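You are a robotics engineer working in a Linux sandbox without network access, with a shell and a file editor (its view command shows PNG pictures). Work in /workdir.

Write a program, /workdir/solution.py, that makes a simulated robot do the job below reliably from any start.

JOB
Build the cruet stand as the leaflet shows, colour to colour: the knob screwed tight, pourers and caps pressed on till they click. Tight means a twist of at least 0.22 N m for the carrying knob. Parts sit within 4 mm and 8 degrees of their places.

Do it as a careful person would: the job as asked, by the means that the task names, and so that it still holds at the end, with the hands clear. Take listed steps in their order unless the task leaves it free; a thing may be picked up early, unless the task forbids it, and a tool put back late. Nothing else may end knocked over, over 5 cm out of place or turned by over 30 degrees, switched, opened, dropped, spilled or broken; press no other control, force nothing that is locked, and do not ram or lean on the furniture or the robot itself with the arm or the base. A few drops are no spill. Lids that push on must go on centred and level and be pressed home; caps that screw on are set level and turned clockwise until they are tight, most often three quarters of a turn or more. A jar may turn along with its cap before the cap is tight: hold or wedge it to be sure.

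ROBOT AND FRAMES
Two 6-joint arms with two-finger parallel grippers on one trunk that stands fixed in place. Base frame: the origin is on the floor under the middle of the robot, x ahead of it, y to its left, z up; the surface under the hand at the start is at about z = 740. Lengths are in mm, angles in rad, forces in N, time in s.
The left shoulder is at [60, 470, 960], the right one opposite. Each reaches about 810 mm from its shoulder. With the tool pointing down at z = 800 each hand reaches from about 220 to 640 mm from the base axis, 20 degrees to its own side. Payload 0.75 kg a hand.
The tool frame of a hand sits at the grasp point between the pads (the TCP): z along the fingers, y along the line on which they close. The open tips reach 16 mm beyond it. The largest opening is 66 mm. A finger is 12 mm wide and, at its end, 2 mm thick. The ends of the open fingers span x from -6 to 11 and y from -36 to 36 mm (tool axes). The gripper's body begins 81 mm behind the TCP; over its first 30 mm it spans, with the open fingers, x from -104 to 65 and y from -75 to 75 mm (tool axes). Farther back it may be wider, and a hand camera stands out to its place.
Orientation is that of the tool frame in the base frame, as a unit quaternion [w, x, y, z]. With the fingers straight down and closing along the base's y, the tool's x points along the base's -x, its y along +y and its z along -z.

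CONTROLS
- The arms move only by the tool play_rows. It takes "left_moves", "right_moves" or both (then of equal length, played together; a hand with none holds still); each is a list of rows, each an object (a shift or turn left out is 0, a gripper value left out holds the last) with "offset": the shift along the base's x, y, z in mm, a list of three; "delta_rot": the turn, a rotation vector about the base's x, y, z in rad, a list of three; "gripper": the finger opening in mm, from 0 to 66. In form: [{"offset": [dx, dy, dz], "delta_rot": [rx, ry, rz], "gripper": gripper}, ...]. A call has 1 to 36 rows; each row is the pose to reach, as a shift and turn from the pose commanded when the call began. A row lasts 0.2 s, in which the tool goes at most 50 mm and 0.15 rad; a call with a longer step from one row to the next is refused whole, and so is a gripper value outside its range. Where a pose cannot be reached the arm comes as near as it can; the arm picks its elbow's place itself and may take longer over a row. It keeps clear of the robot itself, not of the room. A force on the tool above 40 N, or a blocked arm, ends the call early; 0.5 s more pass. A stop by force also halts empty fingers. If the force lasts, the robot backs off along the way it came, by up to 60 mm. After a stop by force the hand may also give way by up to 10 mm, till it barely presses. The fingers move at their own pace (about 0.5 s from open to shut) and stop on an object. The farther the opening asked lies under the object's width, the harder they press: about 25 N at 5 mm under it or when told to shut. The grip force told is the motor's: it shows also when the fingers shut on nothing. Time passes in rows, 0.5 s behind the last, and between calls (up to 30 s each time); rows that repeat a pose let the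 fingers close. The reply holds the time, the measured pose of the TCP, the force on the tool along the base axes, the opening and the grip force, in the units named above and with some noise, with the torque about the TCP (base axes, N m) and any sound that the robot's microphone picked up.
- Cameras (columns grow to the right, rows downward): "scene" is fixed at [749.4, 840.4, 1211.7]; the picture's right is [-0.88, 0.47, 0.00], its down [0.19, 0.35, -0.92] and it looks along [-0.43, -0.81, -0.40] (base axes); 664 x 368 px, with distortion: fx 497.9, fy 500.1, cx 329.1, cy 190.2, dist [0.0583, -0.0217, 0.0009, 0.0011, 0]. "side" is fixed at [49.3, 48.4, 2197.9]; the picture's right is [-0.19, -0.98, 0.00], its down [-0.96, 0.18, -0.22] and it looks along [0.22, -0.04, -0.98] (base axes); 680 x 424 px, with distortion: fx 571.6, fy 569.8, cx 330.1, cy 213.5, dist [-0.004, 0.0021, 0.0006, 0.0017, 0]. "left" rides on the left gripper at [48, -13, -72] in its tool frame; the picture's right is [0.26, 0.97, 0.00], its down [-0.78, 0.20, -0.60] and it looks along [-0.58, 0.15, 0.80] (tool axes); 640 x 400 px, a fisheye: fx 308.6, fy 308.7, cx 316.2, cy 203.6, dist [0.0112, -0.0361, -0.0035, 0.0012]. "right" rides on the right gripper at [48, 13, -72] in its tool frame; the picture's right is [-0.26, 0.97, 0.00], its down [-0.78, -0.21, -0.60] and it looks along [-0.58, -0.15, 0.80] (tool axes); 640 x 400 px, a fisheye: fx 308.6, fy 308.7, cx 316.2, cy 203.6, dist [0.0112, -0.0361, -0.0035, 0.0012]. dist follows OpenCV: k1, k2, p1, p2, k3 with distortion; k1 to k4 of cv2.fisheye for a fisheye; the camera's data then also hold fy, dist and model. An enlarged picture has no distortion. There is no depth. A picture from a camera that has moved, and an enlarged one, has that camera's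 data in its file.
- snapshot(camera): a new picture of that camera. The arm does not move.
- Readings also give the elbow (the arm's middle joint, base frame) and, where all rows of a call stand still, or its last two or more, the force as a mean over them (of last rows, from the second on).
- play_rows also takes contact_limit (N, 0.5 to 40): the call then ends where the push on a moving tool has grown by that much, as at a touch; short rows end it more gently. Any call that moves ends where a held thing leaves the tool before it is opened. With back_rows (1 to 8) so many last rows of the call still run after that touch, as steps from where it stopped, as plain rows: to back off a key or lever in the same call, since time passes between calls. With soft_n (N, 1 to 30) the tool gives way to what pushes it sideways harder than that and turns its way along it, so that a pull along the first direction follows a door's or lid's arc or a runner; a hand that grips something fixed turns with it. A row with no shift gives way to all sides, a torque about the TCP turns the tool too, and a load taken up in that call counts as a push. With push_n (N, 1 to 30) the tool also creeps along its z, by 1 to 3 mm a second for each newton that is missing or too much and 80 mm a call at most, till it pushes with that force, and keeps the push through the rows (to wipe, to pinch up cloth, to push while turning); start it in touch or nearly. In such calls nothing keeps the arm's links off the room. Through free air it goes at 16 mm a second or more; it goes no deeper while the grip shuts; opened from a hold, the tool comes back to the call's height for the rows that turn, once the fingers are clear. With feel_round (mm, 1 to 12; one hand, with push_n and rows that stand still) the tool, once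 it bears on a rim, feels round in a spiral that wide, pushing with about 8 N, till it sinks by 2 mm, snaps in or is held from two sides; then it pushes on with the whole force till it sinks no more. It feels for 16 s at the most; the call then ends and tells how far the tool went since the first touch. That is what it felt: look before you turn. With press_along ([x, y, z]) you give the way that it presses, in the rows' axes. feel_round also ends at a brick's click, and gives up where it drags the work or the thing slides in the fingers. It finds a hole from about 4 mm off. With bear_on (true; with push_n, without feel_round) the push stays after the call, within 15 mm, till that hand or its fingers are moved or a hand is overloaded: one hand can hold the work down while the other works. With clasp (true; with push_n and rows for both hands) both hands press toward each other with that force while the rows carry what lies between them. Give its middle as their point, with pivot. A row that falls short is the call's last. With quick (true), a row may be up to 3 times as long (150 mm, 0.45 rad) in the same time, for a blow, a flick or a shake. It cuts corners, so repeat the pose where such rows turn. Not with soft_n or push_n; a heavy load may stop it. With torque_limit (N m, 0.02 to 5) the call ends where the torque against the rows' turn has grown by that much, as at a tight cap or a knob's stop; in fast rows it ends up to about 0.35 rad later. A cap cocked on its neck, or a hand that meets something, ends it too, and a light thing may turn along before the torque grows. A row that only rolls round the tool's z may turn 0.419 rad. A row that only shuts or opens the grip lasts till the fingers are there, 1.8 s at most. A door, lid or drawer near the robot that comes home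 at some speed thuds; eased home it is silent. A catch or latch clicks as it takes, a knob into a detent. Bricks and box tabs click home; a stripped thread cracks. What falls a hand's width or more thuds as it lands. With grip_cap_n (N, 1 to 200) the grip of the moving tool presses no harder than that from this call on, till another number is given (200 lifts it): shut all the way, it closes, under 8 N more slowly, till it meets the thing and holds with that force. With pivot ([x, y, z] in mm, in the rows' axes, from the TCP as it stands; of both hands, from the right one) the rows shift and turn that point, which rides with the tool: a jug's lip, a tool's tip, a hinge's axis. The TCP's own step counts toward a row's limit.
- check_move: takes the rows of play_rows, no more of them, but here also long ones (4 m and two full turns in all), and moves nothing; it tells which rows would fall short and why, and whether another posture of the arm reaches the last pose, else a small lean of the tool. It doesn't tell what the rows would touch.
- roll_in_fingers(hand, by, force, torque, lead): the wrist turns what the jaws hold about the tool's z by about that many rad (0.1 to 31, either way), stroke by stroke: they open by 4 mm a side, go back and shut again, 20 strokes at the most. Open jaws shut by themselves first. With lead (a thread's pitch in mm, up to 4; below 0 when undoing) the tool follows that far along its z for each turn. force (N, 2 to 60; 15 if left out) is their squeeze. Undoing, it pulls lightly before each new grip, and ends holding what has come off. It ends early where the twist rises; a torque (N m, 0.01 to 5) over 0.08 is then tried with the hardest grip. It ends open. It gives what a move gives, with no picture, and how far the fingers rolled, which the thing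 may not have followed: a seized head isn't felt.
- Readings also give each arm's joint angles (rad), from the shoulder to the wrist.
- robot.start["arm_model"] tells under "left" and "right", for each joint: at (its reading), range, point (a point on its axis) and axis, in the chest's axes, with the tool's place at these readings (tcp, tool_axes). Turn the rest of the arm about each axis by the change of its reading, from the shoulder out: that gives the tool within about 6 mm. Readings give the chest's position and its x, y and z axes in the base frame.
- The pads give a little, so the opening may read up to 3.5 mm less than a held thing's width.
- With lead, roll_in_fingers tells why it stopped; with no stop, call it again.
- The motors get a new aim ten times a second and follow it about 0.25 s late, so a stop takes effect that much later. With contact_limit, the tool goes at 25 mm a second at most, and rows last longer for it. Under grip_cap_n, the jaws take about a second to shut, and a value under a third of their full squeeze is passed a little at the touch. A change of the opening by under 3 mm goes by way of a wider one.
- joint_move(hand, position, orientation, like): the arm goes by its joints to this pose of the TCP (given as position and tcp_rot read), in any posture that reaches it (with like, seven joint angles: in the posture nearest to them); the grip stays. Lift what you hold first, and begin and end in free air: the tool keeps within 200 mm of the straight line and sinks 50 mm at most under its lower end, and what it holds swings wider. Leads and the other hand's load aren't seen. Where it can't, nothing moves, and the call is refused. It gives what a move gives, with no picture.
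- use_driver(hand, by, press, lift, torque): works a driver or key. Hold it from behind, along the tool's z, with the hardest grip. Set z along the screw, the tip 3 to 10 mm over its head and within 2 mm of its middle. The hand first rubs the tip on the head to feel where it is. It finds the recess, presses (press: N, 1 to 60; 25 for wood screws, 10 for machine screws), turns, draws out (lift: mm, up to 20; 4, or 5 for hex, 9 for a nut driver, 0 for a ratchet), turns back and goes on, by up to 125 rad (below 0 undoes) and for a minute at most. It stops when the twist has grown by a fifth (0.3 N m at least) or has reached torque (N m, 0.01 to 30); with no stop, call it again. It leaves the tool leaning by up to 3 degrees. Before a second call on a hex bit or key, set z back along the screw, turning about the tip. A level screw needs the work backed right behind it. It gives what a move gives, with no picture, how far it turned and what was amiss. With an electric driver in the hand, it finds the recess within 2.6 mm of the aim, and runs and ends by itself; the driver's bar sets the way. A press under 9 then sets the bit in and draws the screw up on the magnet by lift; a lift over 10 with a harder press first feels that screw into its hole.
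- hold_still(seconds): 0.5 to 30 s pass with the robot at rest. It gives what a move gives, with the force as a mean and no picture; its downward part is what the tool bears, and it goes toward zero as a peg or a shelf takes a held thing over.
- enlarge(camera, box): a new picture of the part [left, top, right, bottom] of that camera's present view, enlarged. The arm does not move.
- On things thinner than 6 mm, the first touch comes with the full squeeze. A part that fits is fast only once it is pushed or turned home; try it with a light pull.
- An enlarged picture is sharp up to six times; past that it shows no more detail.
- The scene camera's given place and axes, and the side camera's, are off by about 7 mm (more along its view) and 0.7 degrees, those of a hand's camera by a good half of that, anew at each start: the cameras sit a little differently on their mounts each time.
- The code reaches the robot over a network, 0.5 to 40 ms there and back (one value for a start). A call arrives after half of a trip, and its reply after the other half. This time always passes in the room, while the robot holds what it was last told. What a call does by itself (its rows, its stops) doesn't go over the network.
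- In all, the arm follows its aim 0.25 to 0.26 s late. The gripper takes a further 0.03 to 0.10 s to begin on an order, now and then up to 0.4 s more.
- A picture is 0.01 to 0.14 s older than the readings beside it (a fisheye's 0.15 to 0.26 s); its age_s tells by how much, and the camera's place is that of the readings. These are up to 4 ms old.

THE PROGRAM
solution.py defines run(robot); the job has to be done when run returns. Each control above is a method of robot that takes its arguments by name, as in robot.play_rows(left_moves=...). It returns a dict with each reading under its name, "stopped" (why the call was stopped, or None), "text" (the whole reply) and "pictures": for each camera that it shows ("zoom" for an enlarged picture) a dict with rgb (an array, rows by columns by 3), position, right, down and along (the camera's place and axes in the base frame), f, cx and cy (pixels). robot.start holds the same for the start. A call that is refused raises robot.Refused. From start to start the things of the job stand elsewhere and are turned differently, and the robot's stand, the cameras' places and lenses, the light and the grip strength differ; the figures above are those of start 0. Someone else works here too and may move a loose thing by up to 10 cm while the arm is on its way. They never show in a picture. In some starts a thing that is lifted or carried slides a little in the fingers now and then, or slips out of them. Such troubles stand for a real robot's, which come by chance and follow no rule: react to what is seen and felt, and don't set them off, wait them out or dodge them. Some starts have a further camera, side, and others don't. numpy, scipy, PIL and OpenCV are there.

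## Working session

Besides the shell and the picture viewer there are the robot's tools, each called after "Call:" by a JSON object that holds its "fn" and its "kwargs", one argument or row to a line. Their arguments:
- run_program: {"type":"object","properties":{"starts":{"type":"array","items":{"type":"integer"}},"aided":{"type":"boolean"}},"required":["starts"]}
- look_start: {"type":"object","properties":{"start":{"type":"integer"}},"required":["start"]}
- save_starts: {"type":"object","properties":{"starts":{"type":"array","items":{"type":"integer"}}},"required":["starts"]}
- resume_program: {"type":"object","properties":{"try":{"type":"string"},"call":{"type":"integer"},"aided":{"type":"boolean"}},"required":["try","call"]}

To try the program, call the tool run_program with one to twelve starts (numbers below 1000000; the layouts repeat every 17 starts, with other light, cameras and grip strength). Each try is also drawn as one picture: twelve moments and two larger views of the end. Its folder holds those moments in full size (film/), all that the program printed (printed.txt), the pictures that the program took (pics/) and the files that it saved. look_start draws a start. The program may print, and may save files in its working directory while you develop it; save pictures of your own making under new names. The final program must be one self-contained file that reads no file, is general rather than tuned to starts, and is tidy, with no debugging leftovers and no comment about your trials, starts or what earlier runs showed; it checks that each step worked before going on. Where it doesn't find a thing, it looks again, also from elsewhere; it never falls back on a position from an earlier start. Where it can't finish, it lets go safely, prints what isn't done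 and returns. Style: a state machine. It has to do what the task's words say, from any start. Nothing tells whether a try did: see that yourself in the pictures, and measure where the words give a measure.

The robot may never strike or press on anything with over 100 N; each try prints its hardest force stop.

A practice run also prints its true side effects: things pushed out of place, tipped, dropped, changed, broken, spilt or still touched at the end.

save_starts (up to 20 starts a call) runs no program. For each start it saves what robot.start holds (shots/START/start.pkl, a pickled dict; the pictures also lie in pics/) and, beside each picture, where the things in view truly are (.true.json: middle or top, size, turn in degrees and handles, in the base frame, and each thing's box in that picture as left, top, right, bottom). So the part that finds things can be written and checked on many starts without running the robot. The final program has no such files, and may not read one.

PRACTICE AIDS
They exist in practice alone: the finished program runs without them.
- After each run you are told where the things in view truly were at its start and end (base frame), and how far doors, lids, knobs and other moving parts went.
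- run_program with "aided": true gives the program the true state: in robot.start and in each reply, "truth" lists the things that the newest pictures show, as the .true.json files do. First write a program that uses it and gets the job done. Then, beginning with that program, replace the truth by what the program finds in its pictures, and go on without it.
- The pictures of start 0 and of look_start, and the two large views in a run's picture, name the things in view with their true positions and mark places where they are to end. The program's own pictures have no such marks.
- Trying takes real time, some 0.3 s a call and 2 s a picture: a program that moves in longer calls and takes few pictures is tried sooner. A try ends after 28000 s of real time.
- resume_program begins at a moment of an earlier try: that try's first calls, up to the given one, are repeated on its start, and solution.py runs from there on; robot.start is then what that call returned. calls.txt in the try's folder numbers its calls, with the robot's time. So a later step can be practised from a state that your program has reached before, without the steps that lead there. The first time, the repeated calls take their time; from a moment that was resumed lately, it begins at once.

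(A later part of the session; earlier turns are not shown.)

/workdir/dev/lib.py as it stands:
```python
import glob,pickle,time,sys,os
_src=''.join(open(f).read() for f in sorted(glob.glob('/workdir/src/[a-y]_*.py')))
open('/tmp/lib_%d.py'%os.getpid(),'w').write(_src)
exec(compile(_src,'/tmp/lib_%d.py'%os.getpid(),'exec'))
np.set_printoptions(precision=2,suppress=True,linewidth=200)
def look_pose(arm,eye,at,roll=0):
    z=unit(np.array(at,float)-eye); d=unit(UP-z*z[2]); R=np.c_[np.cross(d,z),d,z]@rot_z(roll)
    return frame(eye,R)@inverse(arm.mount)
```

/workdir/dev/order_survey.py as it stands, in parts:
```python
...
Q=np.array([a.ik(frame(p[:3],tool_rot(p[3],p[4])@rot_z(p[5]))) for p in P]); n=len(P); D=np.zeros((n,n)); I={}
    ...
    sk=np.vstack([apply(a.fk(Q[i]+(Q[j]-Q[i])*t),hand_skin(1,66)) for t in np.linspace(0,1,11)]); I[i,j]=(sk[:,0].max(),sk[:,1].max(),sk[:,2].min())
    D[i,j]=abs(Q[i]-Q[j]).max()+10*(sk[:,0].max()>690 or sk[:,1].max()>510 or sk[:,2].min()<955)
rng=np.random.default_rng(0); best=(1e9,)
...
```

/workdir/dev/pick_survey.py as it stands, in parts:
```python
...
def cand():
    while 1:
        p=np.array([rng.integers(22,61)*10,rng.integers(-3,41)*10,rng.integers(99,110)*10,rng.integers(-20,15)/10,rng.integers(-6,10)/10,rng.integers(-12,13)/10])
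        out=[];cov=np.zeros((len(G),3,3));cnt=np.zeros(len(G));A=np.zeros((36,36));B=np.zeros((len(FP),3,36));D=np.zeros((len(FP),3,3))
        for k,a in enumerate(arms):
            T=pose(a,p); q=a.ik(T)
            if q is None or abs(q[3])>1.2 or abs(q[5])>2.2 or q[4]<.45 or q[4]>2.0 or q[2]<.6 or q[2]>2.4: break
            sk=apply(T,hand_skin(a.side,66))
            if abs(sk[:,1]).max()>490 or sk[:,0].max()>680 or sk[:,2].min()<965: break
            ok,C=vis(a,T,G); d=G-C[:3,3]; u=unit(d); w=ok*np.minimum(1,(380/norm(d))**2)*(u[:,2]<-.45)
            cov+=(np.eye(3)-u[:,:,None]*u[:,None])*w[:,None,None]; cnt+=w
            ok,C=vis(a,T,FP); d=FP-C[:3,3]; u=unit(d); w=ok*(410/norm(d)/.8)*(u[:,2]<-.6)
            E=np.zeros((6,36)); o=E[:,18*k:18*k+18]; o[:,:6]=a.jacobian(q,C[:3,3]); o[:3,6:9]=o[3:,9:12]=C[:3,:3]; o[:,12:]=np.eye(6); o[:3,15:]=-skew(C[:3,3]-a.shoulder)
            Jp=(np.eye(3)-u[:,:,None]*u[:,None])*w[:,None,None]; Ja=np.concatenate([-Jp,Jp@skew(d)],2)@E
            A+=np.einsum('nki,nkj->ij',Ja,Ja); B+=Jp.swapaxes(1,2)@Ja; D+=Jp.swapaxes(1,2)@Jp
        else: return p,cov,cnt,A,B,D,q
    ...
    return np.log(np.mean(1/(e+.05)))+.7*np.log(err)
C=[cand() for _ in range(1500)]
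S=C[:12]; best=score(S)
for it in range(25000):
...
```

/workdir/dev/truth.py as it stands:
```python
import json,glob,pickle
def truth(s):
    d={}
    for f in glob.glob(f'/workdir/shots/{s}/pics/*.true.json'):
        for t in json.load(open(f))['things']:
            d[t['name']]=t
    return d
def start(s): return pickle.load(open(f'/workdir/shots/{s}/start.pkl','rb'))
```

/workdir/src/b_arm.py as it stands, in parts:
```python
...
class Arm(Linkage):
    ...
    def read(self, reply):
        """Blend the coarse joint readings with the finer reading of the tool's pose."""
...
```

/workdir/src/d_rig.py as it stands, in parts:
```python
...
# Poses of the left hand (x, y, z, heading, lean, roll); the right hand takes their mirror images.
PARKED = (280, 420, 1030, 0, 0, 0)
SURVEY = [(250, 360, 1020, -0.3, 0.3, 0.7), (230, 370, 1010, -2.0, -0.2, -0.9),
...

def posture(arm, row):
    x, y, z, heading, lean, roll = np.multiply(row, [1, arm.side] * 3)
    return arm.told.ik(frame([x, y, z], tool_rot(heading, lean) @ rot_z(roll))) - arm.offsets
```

Call:
{"fn": "run_program", "kwargs": {
  "starts": [170,171,172,173,174,175,176,177,178,179,180,181],
  "aided": true
}}

```text
start 170: the program ran to its end; ended at 76 s after 88 calls; force stops 0; side effects: none; picture: runs/006_start170/film.png
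truly, at the start (base frame, mm): cruet stand middle [436.0, 30.0, 823.0], turned -90.0 degrees; olive oil cruet middle [567.0, 406.0, 810.0], turned -167.0 degrees; sesame oil cruet middle [290.0, 372.0, 810.0], turned 30.0 degrees; wine vinegar cruet middle [486.0, 454.0, 802.0], turned -69.0 degrees; cider vinegar cruet middle [555.0, 245.0, 810.0], turned -159.0 degrees; beech column middle [466.0, 295.0, 799.0], turned -90.0 degrees; neck guard middle [491.0, -218.0, 756.0], turned -93.0 degrees; beech collar middle [275.0, 226.0, 754.0], turned -108.0 degrees; brass washer middle [321.0, 295.0, 757.0], turned -90.0 degrees; carrying knob middle [250.0, 97.0, 774.0], turned -106.0 degrees; green pourer middle [309.0, 53.0, 768.0], turned 175.0 degrees; yellow pourer middle [319.0, -250.0, 761.0], turned 116.0 degrees; red pourer middle [303.0, -369.0, 776.0], turned 47.0 degrees; blue pourer middle [302.0, -63.0, 768.0], turned -39.0 degrees; green dust cap middle [415.0, -359.0, 757.0], turned 57.0 degrees; yellow dust cap middle [246.0, -235.0, 749.0], turned 146.0 degrees
truly, at the end (base frame, mm): cruet stand middle [436.0, 30.0, 823.0], turned -90.0 degrees; olive oil cruet middle [567.0, 406.0, 810.0], turned -167.0 degrees; sesame oil cruet middle [290.0, 372.0, 810.0], turned 30.0 degrees; wine vinegar cruet middle [486.0, 454.0, 802.0], turned -69.0 degrees; cider vinegar cruet middle [555.0, 245.0, 810.0], turned -159.0 degrees; beech column middle [466.0, 295.0, 799.0], turned -90.0 degrees; neck guard middle [491.0, -218.0, 756.0], turned -93.0 degrees; beech collar middle [275.0, 226.0, 754.0], turned -108.0 degrees; brass washer middle [321.0, 295.0, 757.0], turned -90.0 degrees; carrying knob middle [250.0, 97.0, 774.0], turned -106.0 degrees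; green pourer middle [309.0, 53.0, 768.0], turned 175.0 degrees; yellow pourer middle [319.0, -250.0, 761.0], turned 116.0 degrees; red pourer middle [303.0, -369.0, 776.0], turned 47.0 degrees; blue pourer middle [302.0, -63.0, 768.0], turned -39.0 degrees; green dust cap middle [415.0, -359.0, 757.0], turned 57.0 degrees; yellow dust cap middle [246.0, -235.0, 749.0], turned 146.0 degrees

start 171: the program ran to its end; ended at 74 s after 88 calls; force stops 0; side effects: none; picture: runs/006_start171/film.png
truly, at the start (base frame, mm): cruet stand middle [513.0, 20.0, 823.0], turned -8.0 degrees; olive oil cruet middle [496.0, 464.0, 802.0], turned 67.0 degrees; sesame oil cruet middle [295.0, 231.0, 802.0], turned 53.0 degrees; wine vinegar cruet middle [609.0, 407.0, 810.0], turned -128.0 degrees; cider vinegar cruet middle [489.0, 229.0, 810.0], turned 24.0 degrees; beech column middle [516.0, 295.0, 799.0], turned -90.0 degrees; neck guard middle [534.0, -200.0, 756.0], turned -90.0 degrees; beech collar middle [333.0, 90.0, 746.0], turned 33.0 degrees; brass washer middle [371.0, 295.0, 757.0], turned -90.0 degrees; carrying knob middle [381.0, 415.0, 782.0], turned 50.0 degrees; green pourer middle [486.0, -380.0, 768.0], turned -69.0 degrees; yellow pourer middle [302.0, -78.0, 768.0], turned -150.0 degrees; red pourer middle [301.0, -382.0, 768.0], turned -130.0 degrees; blue pourer middle [290.0, -273.0, 768.0], turned 45.0 degrees; green dust cap middle [403.0, -122.0, 757.0], turned -39.0 degrees; yellow dust cap middle [369.0, -389.0, 749.0], turned 107.0 degrees
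truly, at the end (base frame, mm): cruet stand middle [513.0, 20.0, 823.0], turned -8.0 degrees; olive oil cruet middle [496.0, 464.0, 802.0], turned 67.0 degrees; sesame oil cruet middle [295.0, 231.0, 802.0], turned 53.0 degrees; wine vinegar cruet middle [609.0, 407.0, 810.0], turned -128.0 degrees; cider vinegar cruet middle [489.0, 229.0, 810.0], turned 24.0 degrees; beech column middle [516.0, 295.0, 799.0], turned -90.0 degrees; neck guard middle [534.0, -200.0, 756.0], turned -90.0 degrees; beech collar middle [333.0, 90.0, 746.0], turned 33.0 degrees; brass washer middle [371.0, 295.0, 757.0], turned -90.0 degrees; carrying knob middle [381.0, 415.0, 782.0], turned 50.0 degrees; green pourer middle [486.0, -380.0, 768.0], turned -69.0 degrees; yellow pourer middle [302.0, -78.0, 768.0], turned -150.0 degrees; red pourer middle [301.0, -382.0, 768.0], turned -130.0 degrees; blue pourer middle [290.0, -273.0, 768.0], turned 45.0 degrees; green dust cap middle [403.0, -122.0, 757.0], turned -39.0 degrees; yellow dust cap middle [369.0, -389.0, 749.0], turned 107.0 degrees

start 172: the program ran to its end; ended at 76 s after 88 calls; force stops 0; side effects: none; picture: runs/006_start172/film.png
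truly, at the start (base frame, mm): cruet stand middle [447.0, -52.0, 823.0], turned 88.0 degrees; olive oil cruet middle [367.0, 405.0, 764.0], turned 5.0 degrees; sesame oil cruet middle [490.0, 101.0, 810.0], turned 89.0 degrees; wine vinegar cruet middle [700.0, 312.0, 764.0], turned -90.0 degrees; cider vinegar cruet middle [547.0, 251.0, 810.0], turned 82.0 degrees; beech column middle [516.0, 195.0, 799.0], turned -90.0 degrees; neck guard middle [505.0, -326.0, 756.0], turned -2.0 degrees; beech collar middle [600.0, 158.0, 754.0], turned 97.0 degrees; brass washer middle [371.0, 195.0, 757.0], turned -90.0 degrees; carrying knob middle [596.0, -13.0, 774.0], turned 148.0 degrees; green pourer middle [365.0, -377.0, 776.0], turned 175.0 degrees; yellow pourer middle [295.0, -140.0, 768.0], turned -138.0 degrees; red pourer middle [283.0, -303.0, 768.0], turned 32.0 degrees; blue pourer middle [405.0, -500.0, 768.0], turned 164.0 degrees; green dust cap middle [317.0, -495.0, 749.0], turned 85.0 degrees; yellow dust cap middle [555.0, -490.0, 749.0], turned -3.0 degrees
truly, at the end (base frame, mm): cruet stand middle [447.0, -52.0, 823.0], turned 88.0 degrees; olive oil cruet middle [367.0, 405.0, 764.0], turned 5.0 degrees; sesame oil cruet middle [490.0, 101.0, 810.0], turned 89.0 degrees; wine vinegar cruet middle [700.0, 312.0, 764.0], turned -90.0 degrees; cider vinegar cruet middle [547.0, 251.0, 810.0], turned 82.0 degrees; beech column middle [516.0, 195.0, 799.0], turned -90.0 degrees; neck guard middle [505.0, -326.0, 756.0], turned -2.0 degrees; beech collar middle [600.0, 158.0, 754.0], turned 97.0 degrees; brass washer middle [371.0, 195.0, 757.0], turned -90.0 degrees; carrying knob middle [596.0, -13.0, 774.0], turned 148.0 degrees; green pourer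 middle [365.0, -377.0, 776.0], turned 175.0 degrees; yellow pourer middle [295.0, -140.0, 768.0], turned -138.0 degrees; red pourer middle [283.0, -303.0, 768.0], turned 32.0 degrees; blue pourer middle [405.0, -500.0, 768.0], turned 164.0 degrees; green dust cap middle [317.0, -495.0, 749.0], turned 85.0 degrees; yellow dust cap middle [555.0, -490.0, 749.0], turned -3.0 degrees

start 173: the program ran to its end; ended at 77 s after 88 calls; force stops 0; side effects: none; picture: runs/006_start173/film.png
truly, at the start (base frame, mm): cruet stand middle [459.0, -5.0, 823.0], turned -87.0 degrees; olive oil cruet middle [243.0, 352.0, 802.0], turned -86.0 degrees; sesame oil cruet middle [383.0, 229.0, 810.0], turned -114.0 degrees; wine vinegar cruet middle [539.0, 414.0, 802.0], turned -16.0 degrees; cider vinegar cruet middle [339.0, 345.0, 810.0], turned -159.0 degrees; beech column middle [466.0, 245.0, 799.0], turned -90.0 degrees; neck guard middle [484.0, -250.0, 756.0], turned -90.0 degrees; beech collar middle [507.0, 352.0, 754.0], turned 89.0 degrees; brass washer middle [321.0, 245.0, 757.0], turned -90.0 degrees; carrying knob middle [529.0, 275.0, 782.0], turned -98.0 degrees; green pourer middle [436.0, -406.0, 776.0], turned -26.0 degrees; yellow pourer middle [300.0, -183.0, 776.0], turned -62.0 degrees; red pourer middle [304.0, -483.0, 768.0], turned -6.0 degrees; blue pourer middle [303.0, -455.0, 761.0], turned 8.0 degrees; green dust cap middle [278.0, -333.0, 757.0], turned 57.0 degrees; yellow dust cap middle [451.0, -352.0, 757.0], turned -134.0 degrees
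truly, at the end (base frame, mm): cruet stand middle [459.0, -5.0, 823.0], turned -87.0 degrees; olive oil cruet middle [243.0, 352.0, 802.0], turned -86.0 degrees; sesame oil cruet middle [383.0, 229.0, 810.0], turned -114.0 degrees; wine vinegar cruet middle [539.0, 414.0, 802.0], turned -16.0 degrees; cider vinegar cruet middle [339.0, 345.0, 810.0], turned -159.0 degrees; beech column middle [466.0, 245.0, 799.0], turned -90.0 degrees; neck guard middle [484.0, -250.0, 756.0], turned -90.0 degrees; beech collar middle [507.0, 352.0, 754.0], turned 89.0 degrees; brass washer middle [321.0, 245.0, 757.0], turned -90.0 degrees; carrying knob middle [529.0, 275.0, 782.0], turned -98.0 degrees; green pourer middle [436.0, -406.0, 776.0], turned -26.0 degrees; yellow pourer middle [300.0, -183.0, 776.0], turned -62.0 degrees; red pourer middle [304.0, -483.0, 768.0], turned -6.0 degrees; blue pourer middle [303.0, -455.0, 761.0], turned 8.0 degrees; green dust cap middle [278.0, -333.0, 757.0], turned 57.0 degrees; yellow dust cap middle [451.0, -352.0, 757.0], turned -134.0 degrees

start 174: the program ran to its end; ended at 75 s after 88 calls; force stops 0; side effects: none; picture: runs/006_start174/film.png
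truly, at the start (base frame, mm): cruet stand middle [478.0, -23.0, 823.0], turned -92.0 degrees; olive oil cruet middle [440.0, 461.0, 764.0], turned 0.0 degrees; sesame oil cruet middle [437.0, 131.0, 810.0], turned -33.0 degrees; wine vinegar cruet middle [534.0, 197.0, 810.0], turned 66.0 degrees; cider vinegar cruet middle [516.0, 471.0, 764.0], turned -177.0 degrees; beech column middle [466.0, 245.0, 799.0], turned -90.0 degrees; neck guard middle [484.0, -250.0, 756.0], turned -90.0 degrees; beech collar middle [354.0, 384.0, 751.0], turned -38.0 degrees; brass washer middle [321.0, 245.0, 757.0], turned -90.0 degrees; carrying knob middle [248.0, 324.0, 774.0], turned -167.0 degrees; green pourer middle [278.0, -355.0, 776.0], turned -51.0 degrees; yellow pourer middle [276.0, 43.0, 768.0], turned 151.0 degrees; red pourer middle [453.0, -360.0, 776.0], turned 110.0 degrees; blue pourer middle [350.0, -304.0, 777.0], turned 135.0 degrees; green dust cap middle [258.0, -210.0, 747.0], turned -90.0 degrees; yellow dust cap middle [477.0, -445.0, 749.0], turned 34.0 degrees
truly, at the end (base frame, mm): cruet stand middle [478.0, -23.0, 823.0], turned -92.0 degrees; olive oil cruet middle [440.0, 461.0, 764.0], turned 0.0 degrees; sesame oil cruet middle [437.0, 131.0, 810.0], turned -33.0 degrees; wine vinegar cruet middle [534.0, 197.0, 810.0], turned 66.0 degrees; cider vinegar cruet middle [516.0, 471.0, 764.0], turned -177.0 degrees; beech column middle [466.0, 245.0, 799.0], turned -90.0 degrees; neck guard middle [484.0, -250.0, 756.0], turned -90.0 degrees; beech collar middle [354.0, 384.0, 751.0], turned -38.0 degrees; brass washer middle [321.0, 245.0, 757.0], turned -90.0 degrees; carrying knob middle [248.0, 324.0, 774.0], turned -167.0 degrees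; green pourer middle [278.0, -355.0, 776.0], turned -51.0 degrees; yellow pourer middle [276.0, 43.0, 768.0], turned 151.0 degrees; red pourer middle [453.0, -360.0, 776.0], turned 110.0 degrees; blue pourer middle [350.0, -304.0, 777.0], turned 135.0 degrees; green dust cap middle [258.0, -210.0, 747.0], turned -90.0 degrees; yellow dust cap middle [477.0, -445.0, 749.0], turned 34.0 degrees

start 175: the program ran to its end; ended at 77 s after 88 calls; force stops 0; side effects: none; picture: runs/006_start175/film.png
truly, at the start (base frame, mm): cruet stand middle [497.0, 0.0, 823.0], turned -93.0 degrees; olive oil cruet middle [386.0, 318.0, 810.0], turned 57.0 degrees; sesame oil cruet middle [592.0, 366.0, 810.0], turned 126.0 degrees; wine vinegar cruet middle [422.0, 413.0, 802.0], turned -112.0 degrees; cider vinegar cruet middle [603.0, 238.0, 810.0], turned -126.0 degrees; beech column middle [516.0, 245.0, 799.0], turned -90.0 degrees; neck guard middle [526.0, -212.0, 756.0], turned 174.0 degrees; beech collar middle [361.0, 201.0, 754.0], turned 91.0 degrees; brass washer middle [371.0, 245.0, 757.0], turned -90.0 degrees; carrying knob middle [510.0, 412.0, 774.0], turned 171.0 degrees; green pourer middle [435.0, -439.0, 768.0], turned 105.0 degrees; yellow pourer middle [296.0, -111.0, 768.0], turned 150.0 degrees; red pourer middle [514.0, -411.0, 776.0], turned 168.0 degrees; blue pourer middle [384.0, -454.0, 768.0], turned -20.0 degrees; green dust cap middle [356.0, -358.0, 757.0], turned 143.0 degrees; yellow dust cap middle [529.0, -506.0, 749.0], turned 96.0 degrees
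truly, at the end (base frame, mm): cruet stand middle [497.0, 0.0, 823.0], turned -93.0 degrees; olive oil cruet middle [386.0, 318.0, 810.0], turned 57.0 degrees; sesame oil cruet middle [592.0, 366.0, 810.0], turned 126.0 degrees; wine vinegar cruet middle [422.0, 413.0, 802.0], turned -112.0 degrees; cider vinegar cruet middle [603.0, 238.0, 810.0], turned -126.0 degrees; beech column middle [516.0, 245.0, 799.0], turned -90.0 degrees; neck guard middle [526.0, -212.0, 756.0], turned 174.0 degrees; beech collar middle [361.0, 201.0, 754.0], turned 91.0 degrees; brass washer middle [371.0, 245.0, 757.0], turned -90.0 degrees; carrying knob middle [510.0, 412.0, 774.0], turned 171.0 degrees; green pourer middle [435.0, -439.0, 768.0], turned 105.0 degrees; yellow pourer middle [296.0, -111.0, 768.0], turned 150.0 degrees; red pourer middle [514.0, -411.0, 776.0], turned 168.0 degrees; blue pourer middle [384.0, -454.0, 768.0], turned -20.0 degrees; green dust cap middle [356.0, -358.0, 757.0], turned 143.0 degrees; yellow dust cap middle [529.0, -506.0, 749.0], turned 96.0 degrees

start 176: the program ran to its end; ended at 75 s after 88 calls; force stops 0; side effects: none; picture: runs/006_start176/film.png
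truly, at the start (base frame, mm): cruet stand middle [486.0, 30.0, 823.0], turned -90.0 degrees; olive oil cruet middle [330.0, 458.0, 802.0], turned -27.0 degrees; sesame oil cruet middle [576.0, 363.0, 810.0], turned -116.0 degrees; wine vinegar cruet middle [424.0, 363.0, 810.0], turned -9.0 degrees; cider vinegar cruet middle [513.0, 198.0, 810.0], turned -89.0 degrees; beech column middle [516.0, 295.0, 799.0], turned -90.0 degrees; neck guard middle [534.0, -200.0, 756.0], turned -90.0 degrees; beech collar middle [434.0, 290.0, 754.0], turned 26.0 degrees; brass washer middle [371.0, 295.0, 757.0], turned -90.0 degrees; carrying knob middle [304.0, 169.0, 774.0], turned -32.0 degrees; green pourer middle [297.0, -218.0, 768.0], turned -150.0 degrees; yellow pourer middle [366.0, -58.0, 757.0], turned 16.0 degrees; red pourer middle [394.0, -361.0, 776.0], turned -59.0 degrees; blue pourer middle [355.0, -2.0, 768.0], turned -88.0 degrees; green dust cap middle [310.0, 67.0, 749.0], turned -109.0 degrees; yellow dust cap middle [504.0, -336.0, 757.0], turned 56.0 degrees
truly, at the end (base frame, mm): cruet stand middle [486.0, 30.0, 823.0], turned -90.0 degrees; olive oil cruet middle [330.0, 458.0, 802.0], turned -27.0 degrees; sesame oil cruet middle [576.0, 363.0, 810.0], turned -116.0 degrees; wine vinegar cruet middle [424.0, 363.0, 810.0], turned -9.0 degrees; cider vinegar cruet middle [513.0, 198.0, 810.0], turned -89.0 degrees; beech column middle [516.0, 295.0, 799.0], turned -90.0 degrees; neck guard middle [534.0, -200.0, 756.0], turned -90.0 degrees; beech collar middle [434.0, 290.0, 754.0], turned 26.0 degrees; brass washer middle [371.0, 295.0, 757.0], turned -90.0 degrees; carrying knob middle [304.0, 169.0, 774.0], turned -32.0 degrees;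 green pourer middle [297.0, -218.0, 768.0], turned -150.0 degrees; yellow pourer middle [366.0, -58.0, 757.0], turned 16.0 degrees; red pourer middle [394.0, -361.0, 776.0], turned -59.0 degrees; blue pourer middle [355.0, -2.0, 768.0], turned -88.0 degrees; green dust cap middle [310.0, 67.0, 749.0], turned -109.0 degrees; yellow dust cap middle [504.0, -336.0, 757.0], turned 56.0 degrees

start 177: the program ran to its end; ended at 77 s after 88 calls; force stops 0; side effects: none; picture: runs/006_start177/film.png
truly, at the start (base frame, mm): cruet stand middle [455.0, -18.0, 823.0], turned -85.0 degrees; olive oil cruet middle [391.0, 453.0, 764.0], turned 176.0 degrees; sesame oil cruet middle [313.0, 453.0, 764.0], turned 1.0 degrees; wine vinegar cruet middle [544.0, 293.0, 810.0], turned 104.0 degrees; cider vinegar cruet middle [578.0, 398.0, 802.0], turned -125.0 degrees; beech column middle [466.0, 245.0, 799.0], turned -90.0 degrees; neck guard middle [486.0, -239.0, 756.0], turned 77.0 degrees; beech collar middle [254.0, 134.0, 746.0], turned 119.0 degrees; brass washer middle [321.0, 245.0, 757.0], turned -90.0 degrees; carrying knob middle [381.0, 212.0, 782.0], turned -83.0 degrees; green pourer middle [264.0, -75.0, 768.0], turned -13.0 degrees; yellow pourer middle [416.0, -485.0, 753.0], turned -178.0 degrees; red pourer middle [327.0, -436.0, 768.0], turned -153.0 degrees; blue pourer middle [287.0, 53.0, 768.0], turned -57.0 degrees; green dust cap middle [269.0, -430.0, 747.0], turned 172.0 degrees; yellow dust cap middle [236.0, -147.0, 749.0], turned -80.0 degrees
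truly, at the end (base frame, mm): cruet stand middle [455.0, -18.0, 823.0], turned -85.0 degrees; olive oil cruet middle [391.0, 453.0, 764.0], turned 176.0 degrees; sesame oil cruet middle [313.0, 453.0, 764.0], turned 1.0 degrees; wine vinegar cruet middle [544.0, 293.0, 810.0], turned 104.0 degrees; cider vinegar cruet middle [578.0, 398.0, 802.0], turned -125.0 degrees; beech column middle [466.0, 245.0, 799.0], turned -90.0 degrees; neck guard middle [486.0, -239.0, 756.0], turned 77.0 degrees; beech collar middle [254.0, 134.0, 746.0], turned 119.0 degrees; brass washer middle [321.0, 245.0, 757.0], turned -90.0 degrees; carrying knob middle [381.0, 212.0, 782.0], turned -83.0 degrees; green pourer middle [264.0, -75.0, 768.0], turned -13.0 degrees; yellow pourer middle [416.0, -485.0, 753.0], turned -178.0 degrees; red pourer middle [327.0, -436.0, 768.0], turned -153.0 degrees; blue pourer middle [287.0, 53.0, 768.0], turned -57.0 degrees; green dust cap middle [269.0, -430.0, 747.0], turned 172.0 degrees; yellow dust cap middle [236.0, -147.0, 749.0], turned -80.0 degrees

start 178: the program ran to its end; ended at 76 s after 88 calls; force stops 0; side effects: none; picture: runs/006_start178/film.png
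truly, at the start (base frame, mm): cruet stand middle [470.0, -14.0, 823.0], turned -91.0 degrees; olive oil cruet middle [291.0, 163.0, 802.0], turned 123.0 degrees; sesame oil cruet middle [470.0, 413.0, 802.0], turned -87.0 degrees; wine vinegar cruet middle [726.0, 250.0, 802.0], turned 89.0 degrees; cider vinegar cruet middle [602.0, 137.0, 810.0], turned -118.0 degrees; beech column middle [516.0, 245.0, 799.0], turned -90.0 degrees; neck guard middle [534.0, -250.0, 756.0], turned -90.0 degrees; beech collar middle [354.0, 407.0, 746.0], turned 113.0 degrees; brass washer middle [371.0, 245.0, 757.0], turned -90.0 degrees; carrying knob middle [608.0, -31.0, 774.0], turned 179.0 degrees; green pourer middle [286.0, -32.0, 768.0], turned -147.0 degrees; yellow pourer middle [478.0, -424.0, 768.0], turned -138.0 degrees; red pourer middle [302.0, -123.0, 768.0], turned -178.0 degrees; blue pourer middle [281.0, -426.0, 768.0], turned 131.0 degrees; green dust cap middle [390.0, -137.0, 747.0], turned -6.0 degrees; yellow dust cap middle [421.0, -441.0, 749.0], turned 87.0 degrees
truly, at the end (base frame, mm): cruet stand middle [470.0, -14.0, 823.0], turned -91.0 degrees; olive oil cruet middle [291.0, 163.0, 802.0], turned 123.0 degrees; sesame oil cruet middle [470.0, 413.0, 802.0], turned -87.0 degrees; wine vinegar cruet middle [726.0, 250.0, 802.0], turned 89.0 degrees; cider vinegar cruet middle [602.0, 137.0, 810.0], turned -118.0 degrees; beech column middle [516.0, 245.0, 799.0], turned -90.0 degrees; neck guard middle [534.0, -250.0, 756.0], turned -90.0 degrees; beech collar middle [354.0, 407.0, 746.0], turned 113.0 degrees; brass washer middle [371.0, 245.0, 757.0], turned -90.0 degrees; carrying knob middle [608.0, -31.0, 774.0], turned 179.0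 degrees; green pourer middle [286.0, -32.0, 768.0], turned -147.0 degrees; yellow pourer middle [478.0, -424.0, 768.0], turned -138.0 degrees; red pourer middle [302.0, -123.0, 768.0], turned -178.0 degrees; blue pourer middle [281.0, -426.0, 768.0], turned 131.0 degrees; green dust cap middle [390.0, -137.0, 747.0], turned -6.0 degrees; yellow dust cap middle [421.0, -441.0, 749.0], turned 87.0 degrees

start 179: the program ran to its end; ended at 74 s after 88 calls; force stops 0; side effects: none; picture: runs/006_start179/film.png
truly, at the start (base frame, mm): cruet stand middle [498.0, 40.0, 823.0], turned -87.0 degrees; olive oil cruet middle [352.0, 124.0, 802.0], turned -179.0 degrees; sesame oil cruet middle [690.0, 334.0, 802.0], turned 90.0 degrees; wine vinegar cruet middle [589.0, 315.0, 810.0], turned -91.0 degrees; cider vinegar cruet middle [500.0, 222.0, 810.0], turned -180.0 degrees; beech column middle [516.0, 295.0, 799.0], turned -90.0 degrees; neck guard middle [534.0, -216.0, 756.0], turned -88.0 degrees; beech collar middle [292.0, 110.0, 746.0], turned -159.0 degrees; brass washer middle [371.0, 295.0, 757.0], turned -90.0 degrees; carrying knob middle [468.0, 391.0, 782.0], turned 56.0 degrees; green pourer middle [373.0, -399.0, 768.0], turned 148.0 degrees; yellow pourer middle [327.0, -129.0, 776.0], turned -27.0 degrees; red pourer middle [284.0, -340.0, 768.0], turned 91.0 degrees; blue pourer middle [342.0, 57.0, 768.0], turned 174.0 degrees; green dust cap middle [313.0, 3.0, 749.0], turned -94.0 degrees; yellow dust cap middle [388.0, -261.0, 757.0], turned 22.0 degrees
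truly, at the end (base frame, mm): cruet stand middle [498.0, 40.0, 823.0], turned -87.0 degrees; olive oil cruet middle [352.0, 124.0, 802.0], turned -179.0 degrees; sesame oil cruet middle [690.0, 334.0, 802.0], turned 90.0 degrees; wine vinegar cruet middle [589.0, 315.0, 810.0], turned -91.0 degrees; cider vinegar cruet middle [500.0, 222.0, 810.0], turned -180.0 degrees; beech column middle [516.0, 295.0, 799.0], turned -90.0 degrees; neck guard middle [534.0, -216.0, 756.0], turned -88.0 degrees; beech collar middle [292.0, 110.0, 746.0], turned -159.0 degrees; brass washer middle [371.0, 295.0, 757.0], turned -90.0 degrees; carrying knob middle [468.0, 391.0, 782.0], turned 56.0 degrees; green pourer middle [373.0, -399.0, 768.0], turned 148.0 degrees; yellow pourer middle [327.0, -129.0, 776.0], turned -27.0 degrees; red pourer middle [284.0, -340.0, 768.0], turned 91.0 degrees; blue pourer middle [342.0, 57.0, 768.0], turned 174.0 degrees; green dust cap middle [313.0, 3.0, 749.0], turned -94.0 degrees; yellow dust cap middle [388.0, -261.0, 757.0], turned 22.0 degrees
clock: 59.5
left_position: [279.9, 420.0, 1029.7]
left_tcp_rot: [0.002, -0.001, 1.0, 0.0]
left_force: [-1.0, 0.3, -0.6]
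left_moment: [0.02, 0.01, 0.04]
left_opening: 65.8
left_gripper_force: 0.1
left_joint angles: [0.225, -0.44, 0.0, 2.101, 0.0, 1.478, 0.227]
left_elbow: [-10.3, 487.1, 1259.5]
right_position: [225.8, -291.1, 1069.8]
right_tcp_rot: [0.14, -0.301, 0.943, -0.029]
right_force: [-3.1, -2.2, -6.1]
right_moment: [0.04, -0.03, -0.12]
right_opening: 66.1
right_gripper_force: 0.0
right_joint angles: [1.005, -0.513, 0.0, 2.047, -0.225, 1.429, 0.4]
right_elbow: [8.8, -548.8, 1251.7]
the right upper arm leant on something, up to 30 N
chest position: [-0.0, 0.2, 960.0]
chest axes: [[1.0, 0.0, 0.0001], [0.0, 1.0, -0.0002], [-0.0001, 0.0002, 1.0]]
stops so far: 1
stopped (right hand): the arm was blocked (upper arm on something outside); the commanded pose is now the measured one

start 180: the program ran to its end; ended at 77 s after 88 calls; force stops 0; side effects: none; picture: runs/006_start180/film.png
truly, at the start (base frame, mm): cruet stand middle [519.0, -15.0, 823.0], turned 1.0 degrees; olive oil cruet middle [438.0, 411.0, 802.0], turned 174.0 degrees; sesame oil cruet middle [337.0, -17.0, 802.0], turned -41.0 degrees; wine vinegar cruet middle [754.0, 352.0, 764.0], turned 92.0 degrees; cider vinegar cruet middle [580.0, 317.0, 810.0], turned -135.0 degrees; beech column middle [566.0, 245.0, 799.0], turned -90.0 degrees; neck guard middle [593.0, -252.0, 756.0], turned -89.0 degrees; beech collar middle [382.0, 161.0, 754.0], turned 150.0 degrees; brass washer middle [421.0, 245.0, 757.0], turned -90.0 degrees; carrying knob middle [341.0, 227.0, 774.0], turned -96.0 degrees; green pourer middle [667.0, -85.0, 768.0], turned -16.0 degrees; yellow pourer middle [459.0, -346.0, 776.0], turned 110.0 degrees; red pourer middle [330.0, -424.0, 768.0], turned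 -98.0 degrees; blue pourer middle [541.0, -401.0, 776.0], turned 2.0 degrees; green dust cap middle [636.0, -137.0, 749.0], turned 91.0 degrees; yellow dust cap middle [591.0, -382.0, 757.0], turned 118.0 degrees
truly, at the end (base frame, mm): cruet stand middle [519.0, -15.0, 823.0], turned 1.0 degrees; olive oil cruet middle [438.0, 411.0, 802.0], turned 174.0 degrees; sesame oil cruet middle [337.0, -17.0, 802.0], turned -41.0 degrees; wine vinegar cruet middle [754.0, 352.0, 764.0], turned 92.0 degrees; cider vinegar cruet middle [580.0, 317.0, 810.0], turned -135.0 degrees; beech column middle [566.0, 245.0, 799.0], turned -90.0 degrees; neck guard middle [593.0, -252.0, 756.0], turned -89.0 degrees; beech collar middle [382.0, 161.0, 754.0], turned 150.0 degrees; brass washer middle [421.0, 245.0, 757.0], turned -90.0 degrees; carrying knob middle [341.0, 227.0, 774.0], turned -96.0 degrees; green pourer middle [667.0, -85.0, 768.0], turned -16.0 degrees; yellow pourer middle [459.0, -346.0, 776.0], turned 110.0 degrees; red pourer middle [330.0, -424.0, 768.0], turned -98.0 degrees; blue pourer middle [541.0, -401.0, 776.0], turned 2.0 degrees; green dust cap middle [636.0, -137.0, 749.0], turned 91.0 degrees; yellow dust cap middle [591.0, -382.0, 757.0], turned 118.0 degrees

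start 181: the program ran to its end; ended at 76 s after 88 calls; force stops 0; side effects: none; picture: runs/006_start181/film.png
truly, at the start (base frame, mm): cruet stand middle [445.0, -12.0, 823.0], turned -85.0 degrees; olive oil cruet middle [275.0, 320.0, 810.0], turned 61.0 degrees; sesame oil cruet middle [415.0, 469.0, 764.0], turned 1.0 degrees; wine vinegar cruet middle [228.0, 150.0, 802.0], turned 3.0 degrees; cider vinegar cruet middle [636.0, 269.0, 802.0], turned 144.0 degrees; beech column middle [466.0, 245.0, 799.0], turned -90.0 degrees; neck guard middle [484.0, -250.0, 756.0], turned -90.0 degrees; beech collar middle [353.0, 294.0, 754.0], turned -173.0 degrees; brass washer middle [321.0, 245.0, 757.0], turned -90.0 degrees; carrying knob middle [299.0, 90.0, 774.0], turned -3.0 degrees; green pourer middle [248.0, -218.0, 768.0], turned 91.0 degrees; yellow pourer middle [346.0, -255.0, 777.0], turned 36.0 degrees; red pourer middle [432.0, -424.0, 768.0], turned -46.0 degrees; blue pourer middle [248.0, -168.0, 768.0], turned 90.0 degrees; green dust cap middle [278.0, -322.0, 757.0], turned 62.0 degrees; yellow dust cap middle [383.0, -141.0, 749.0], turned 24.0 degrees
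truly, at the end (base frame, mm): cruet stand middle [445.0, -12.0, 823.0], turned -85.0 degrees; olive oil cruet middle [275.0, 320.0, 810.0], turned 61.0 degrees; sesame oil cruet middle [415.0, 469.0, 764.0], turned 1.0 degrees; wine vinegar cruet middle [228.0, 150.0, 802.0], turned 3.0 degrees; cider vinegar cruet middle [636.0, 269.0, 802.0], turned 144.0 degrees; beech column middle [466.0, 245.0, 799.0], turned -90.0 degrees; neck guard middle [484.0, -250.0, 756.0], turned -90.0 degrees; beech collar middle [353.0, 294.0, 754.0], turned -173.0 degrees; brass washer middle [321.0, 245.0, 757.0], turned -90.0 degrees; carrying knob middle [299.0, 90.0, 774.0], turned -3.0 degrees; green pourer middle [248.0, -218.0, 768.0], turned 91.0 degrees; yellow pourer middle [346.0, -255.0, 777.0], turned 36.0 degrees; red pourer middle [432.0, -424.0, 768.0], turned -46.0 degrees; blue pourer middle [248.0, -168.0, 768.0], turned 90.0 degrees; green dust cap middle [278.0, -322.0, 757.0], turned 62.0 degrees; yellow dust cap middle [383.0, -141.0, 749.0], turned 24.0 degrees
```

```bash
cd /workdir/dev
sed -i 's/or q\[2\]>2.4: break/or q[2]>2.4 or 300*np.sin(-q[1])*np.sin(abs(q[0]))>30: break/; s/S=C\[:12\]/S=C[:14]/; s/range(1500)/range(2000)/' pick_survey.py
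export OMP_NUM_THREADS=1 OPENBLAS_NUM_THREADS=1; (python pick_survey.py 1 > s1.txt & python pick_survey.py 2 > s2.txt; wait); tail -16 s1.txt; tail -16 s2.txt
```

```text
mineig [0.18 0.53 1.9 ] cnt [1.93 2.99 7.43] err 1.3061550885880988
-0.18952678058491718
(590, 390, 1010, -0.9, 0.0, 1.2) [ 0.15  0.72  0.64  0.    1.79 -1.95]
(360, 390, 1040, -0.6, 0.4, 0.3) [ 0.15 -0.39  2.08  0.19  1.09 -0.81]
(370, 400, 1000, -1.8, 0.1, -1.0) [ 0.16 -0.11  1.9   0.1   1.36 -0.66]
(560, 380, 1010, -1.7, 0.0, 0.2) [ 0.18  0.56  0.92  0.    1.66 -1.72]
(490, 380, 1030, -1.7, -0.2, 0.5) [ 0.3   0.29  1.29 -0.2   1.59 -1.91]
(550, 380, 1060, -1.6, -0.3, 0.0) [ 0.3   0.61  0.69 -0.31  1.91 -1.4 ]
(360, 390, 1010, -1.9, -0.3, -0.2) [ 0.45 -0.13  1.92 -0.3   1.4  -1.19]
(520, 120, 1070, -1.4, 0.6, 0.9) [ 0.5   0.54  0.87  0.47  1.36 -1.82]
(520, 260, 1000, 1.3, 0.8, -0.2) [ 0.69  0.74  0.83 -0.75  1.86  2.08]
(500, -10, 1050, -1.1, 0.7, 0.9) [ 0.76  0.66  0.77  0.25  1.06 -1.29]
(460, 170, 1000, 1.2, 0.6, 0.4) [ 0.85  0.72  0.8  -0.56  1.88  1.54]
(230, 230, 1050, 0.8, 0.5, 0.8) [ 1.25 -0.1   1.81 -0.44  1.67  1.25]
(300, 50, 1020, 0.7, 0.6, 0.0) [ 1.27  0.59  0.95 -0.57  1.82  1.89]
(250, -20, 1040, -0.9, 0.6, -0.4) [ 1.28  0.21  1.48 -0.27  0.9   0.89]
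mineig [0.18 0.58 1.76] cnt [1.72 3.45 7.16] err 1.3124728854171226
-0.15791929361546103
(590, 380, 1020, -1.6, 0.3, 0.5) [ 0.06  0.7   0.67  0.31  1.75 -1.98]
(470, 400, 1070, -0.5, 0.2, 0.9) [ 0.14  0.06  1.47  0.07  1.42 -1.27]
(340, 400, 1070, -0.3, 0.1, 0.8) [ 0.24 -0.3   1.85  0.01  1.49 -0.86]
(320, 400, 1060, -1.7, 0.0, -0.4) [ 0.26 -0.3   1.88  0.    1.56 -1.04]
(550, 370, 1020, -1.5, -0.2, 0.7) [ 0.28  0.58  0.86 -0.19  1.76 -1.95]
(550, 370, 1020, -1.5, -0.2, 0.7) [ 0.28  0.58  0.86 -0.19  1.76 -1.95]
(510, 390, 1030, -1.3, -0.4, 0.4) [ 0.32  0.5   1.01 -0.34  1.85 -1.44]
(520, 250, 990, 1.3, 0.5, -0.1) [ 0.62  0.68  0.86 -0.48  1.77  1.97]
(450, 60, 1060, -1.3, 0.5, 1.0) [ 0.72  0.45  1.01  0.28  1.26 -1.61]
(430, 20, 1090, -1.7, 0.6, -0.5) [ 0.72  0.63  0.64  0.49  1.51 -0.42]
(470, 40, 1080, -1.0, 0.5, 0.8) [ 0.77  0.56  0.77  0.11  1.33 -1.03]
(230, 220, 1060, 0.9, 0.5, 1.1) [ 1.24 -0.05  1.71 -0.42  1.75  1.02]
(220, 150, 1020, -2.0, -0.6, -0.7) [ 1.31  0.28  1.44 -0.39  1.88 -0.02]
(230, 120, 1010, 0.5, 0.4, 0.2) [ 1.31  0.16  1.59 -0.39  1.5   1.66]
```

```bash
cd /workdir/dev; python - <<'E'
import re
s=open('order_survey.py').read()
rows=[l.split(')')[0]+')' for l in open('s1.txt').read().splitlines()[-14:]]
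rows[4]='(470,380,1040,0.1,0.1,-0.2)'
s=re.sub(r'\nP=\[.*\n','\nP=[(300,420,1030,0,0,0),'+','.join(rows)+']\n',s)
s=s.replace("or sk[:,2].min()<955)","or sk[:,2].min()<955 or max(300*np.sin(-q[1])*np.sin(abs(q[0])) for q in np.linspace(Q[i],Q[j],11))>42)")
open('order_survey.py','w').write(s)
E
python order_survey.py
```

```text
10.992335403937922
(470, 380, 1040, 0.1, 0.1, -0.2) [ 577.  497. 1014.]
(460, 170, 1000, 1.2, 0.6, 0.4) [594. 462. 975.]
(520, 260, 1000, 1.3, 0.8, -0.2) [582. 277. 975.]
(300, 50, 1020, 0.7, 0.6, 0.0) [582. 277. 978.]
(230, 230, 1050, 0.8, 0.5, 0.8) [ 342.  279. 1002.]
(250, -20, 1040, -0.9, 0.6, -0.4) [ 315.  279. 1012.]
(500, -10, 1050, -1.1, 0.7, 0.9) [ 555.  155. 1015.]
(520, 120, 1070, -1.4, 0.6, 0.9) [ 586.  280. 1017.]
(590, 390, 1010, -0.9, 0.0, 1.2) [670. 459. 994.]
(560, 380, 1010, -1.7, 0.0, 0.2) [670. 459. 994.]
(550, 380, 1060, -1.6, -0.3, 0.0) [641. 450. 994.]
(360, 390, 1010, -1.9, -0.3, -0.2) [627. 436. 992.]
(360, 390, 1040, -0.6, 0.4, 0.3) [432. 480. 992.]
(370, 400, 1000, -1.8, 0.1, -1.0) [474. 482. 981.]
(300, 420, 1030, 0, 0, 0) [474. 498. 981.]
```

```bash
cd /workdir; python - <<'E'
import re
s=open('src/d_rig.py').read()
a=s.index('PARKED ='); b=s.index('def posture')
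s=s[:a]+'''PARKED = (300, 420, 1030, 0, 0, 0)
SURVEY = [(470, 380, 1040, 0.1, 0.1, -0.2), (460, 170, 1000, 1.2, 0.6, 0.4),
          (520, 260, 1000, 1.3, 0.8, -0.2), (300, 50, 1020, 0.7, 0.6, 0.0),
          (230, 230, 1050, 0.8, 0.5, 0.8), (250, -20, 1040, -0.9, 0.6, -0.4),
          (500, -10, 1050, -1.1, 0.7, 0.9), (520, 120, 1070, -1.4, 0.6, 0.9),
          (590, 390, 1010, -0.9, 0.0, 1.2), (560, 380, 1010, -1.7, 0.0, 0.2),
          (550, 380, 1060, -1.6, -0.3, 0.0), (360, 390, 1010, -1.9, -0.3, -0.2),
          (360, 390, 1040, -0.6, 0.4, 0.3), (370, 400, 1000, -1.8, 0.1, -1.0)]


'''+s[b:]
open('src/d_rig.py','w').write(s)
E
```

```text
(no output)
```

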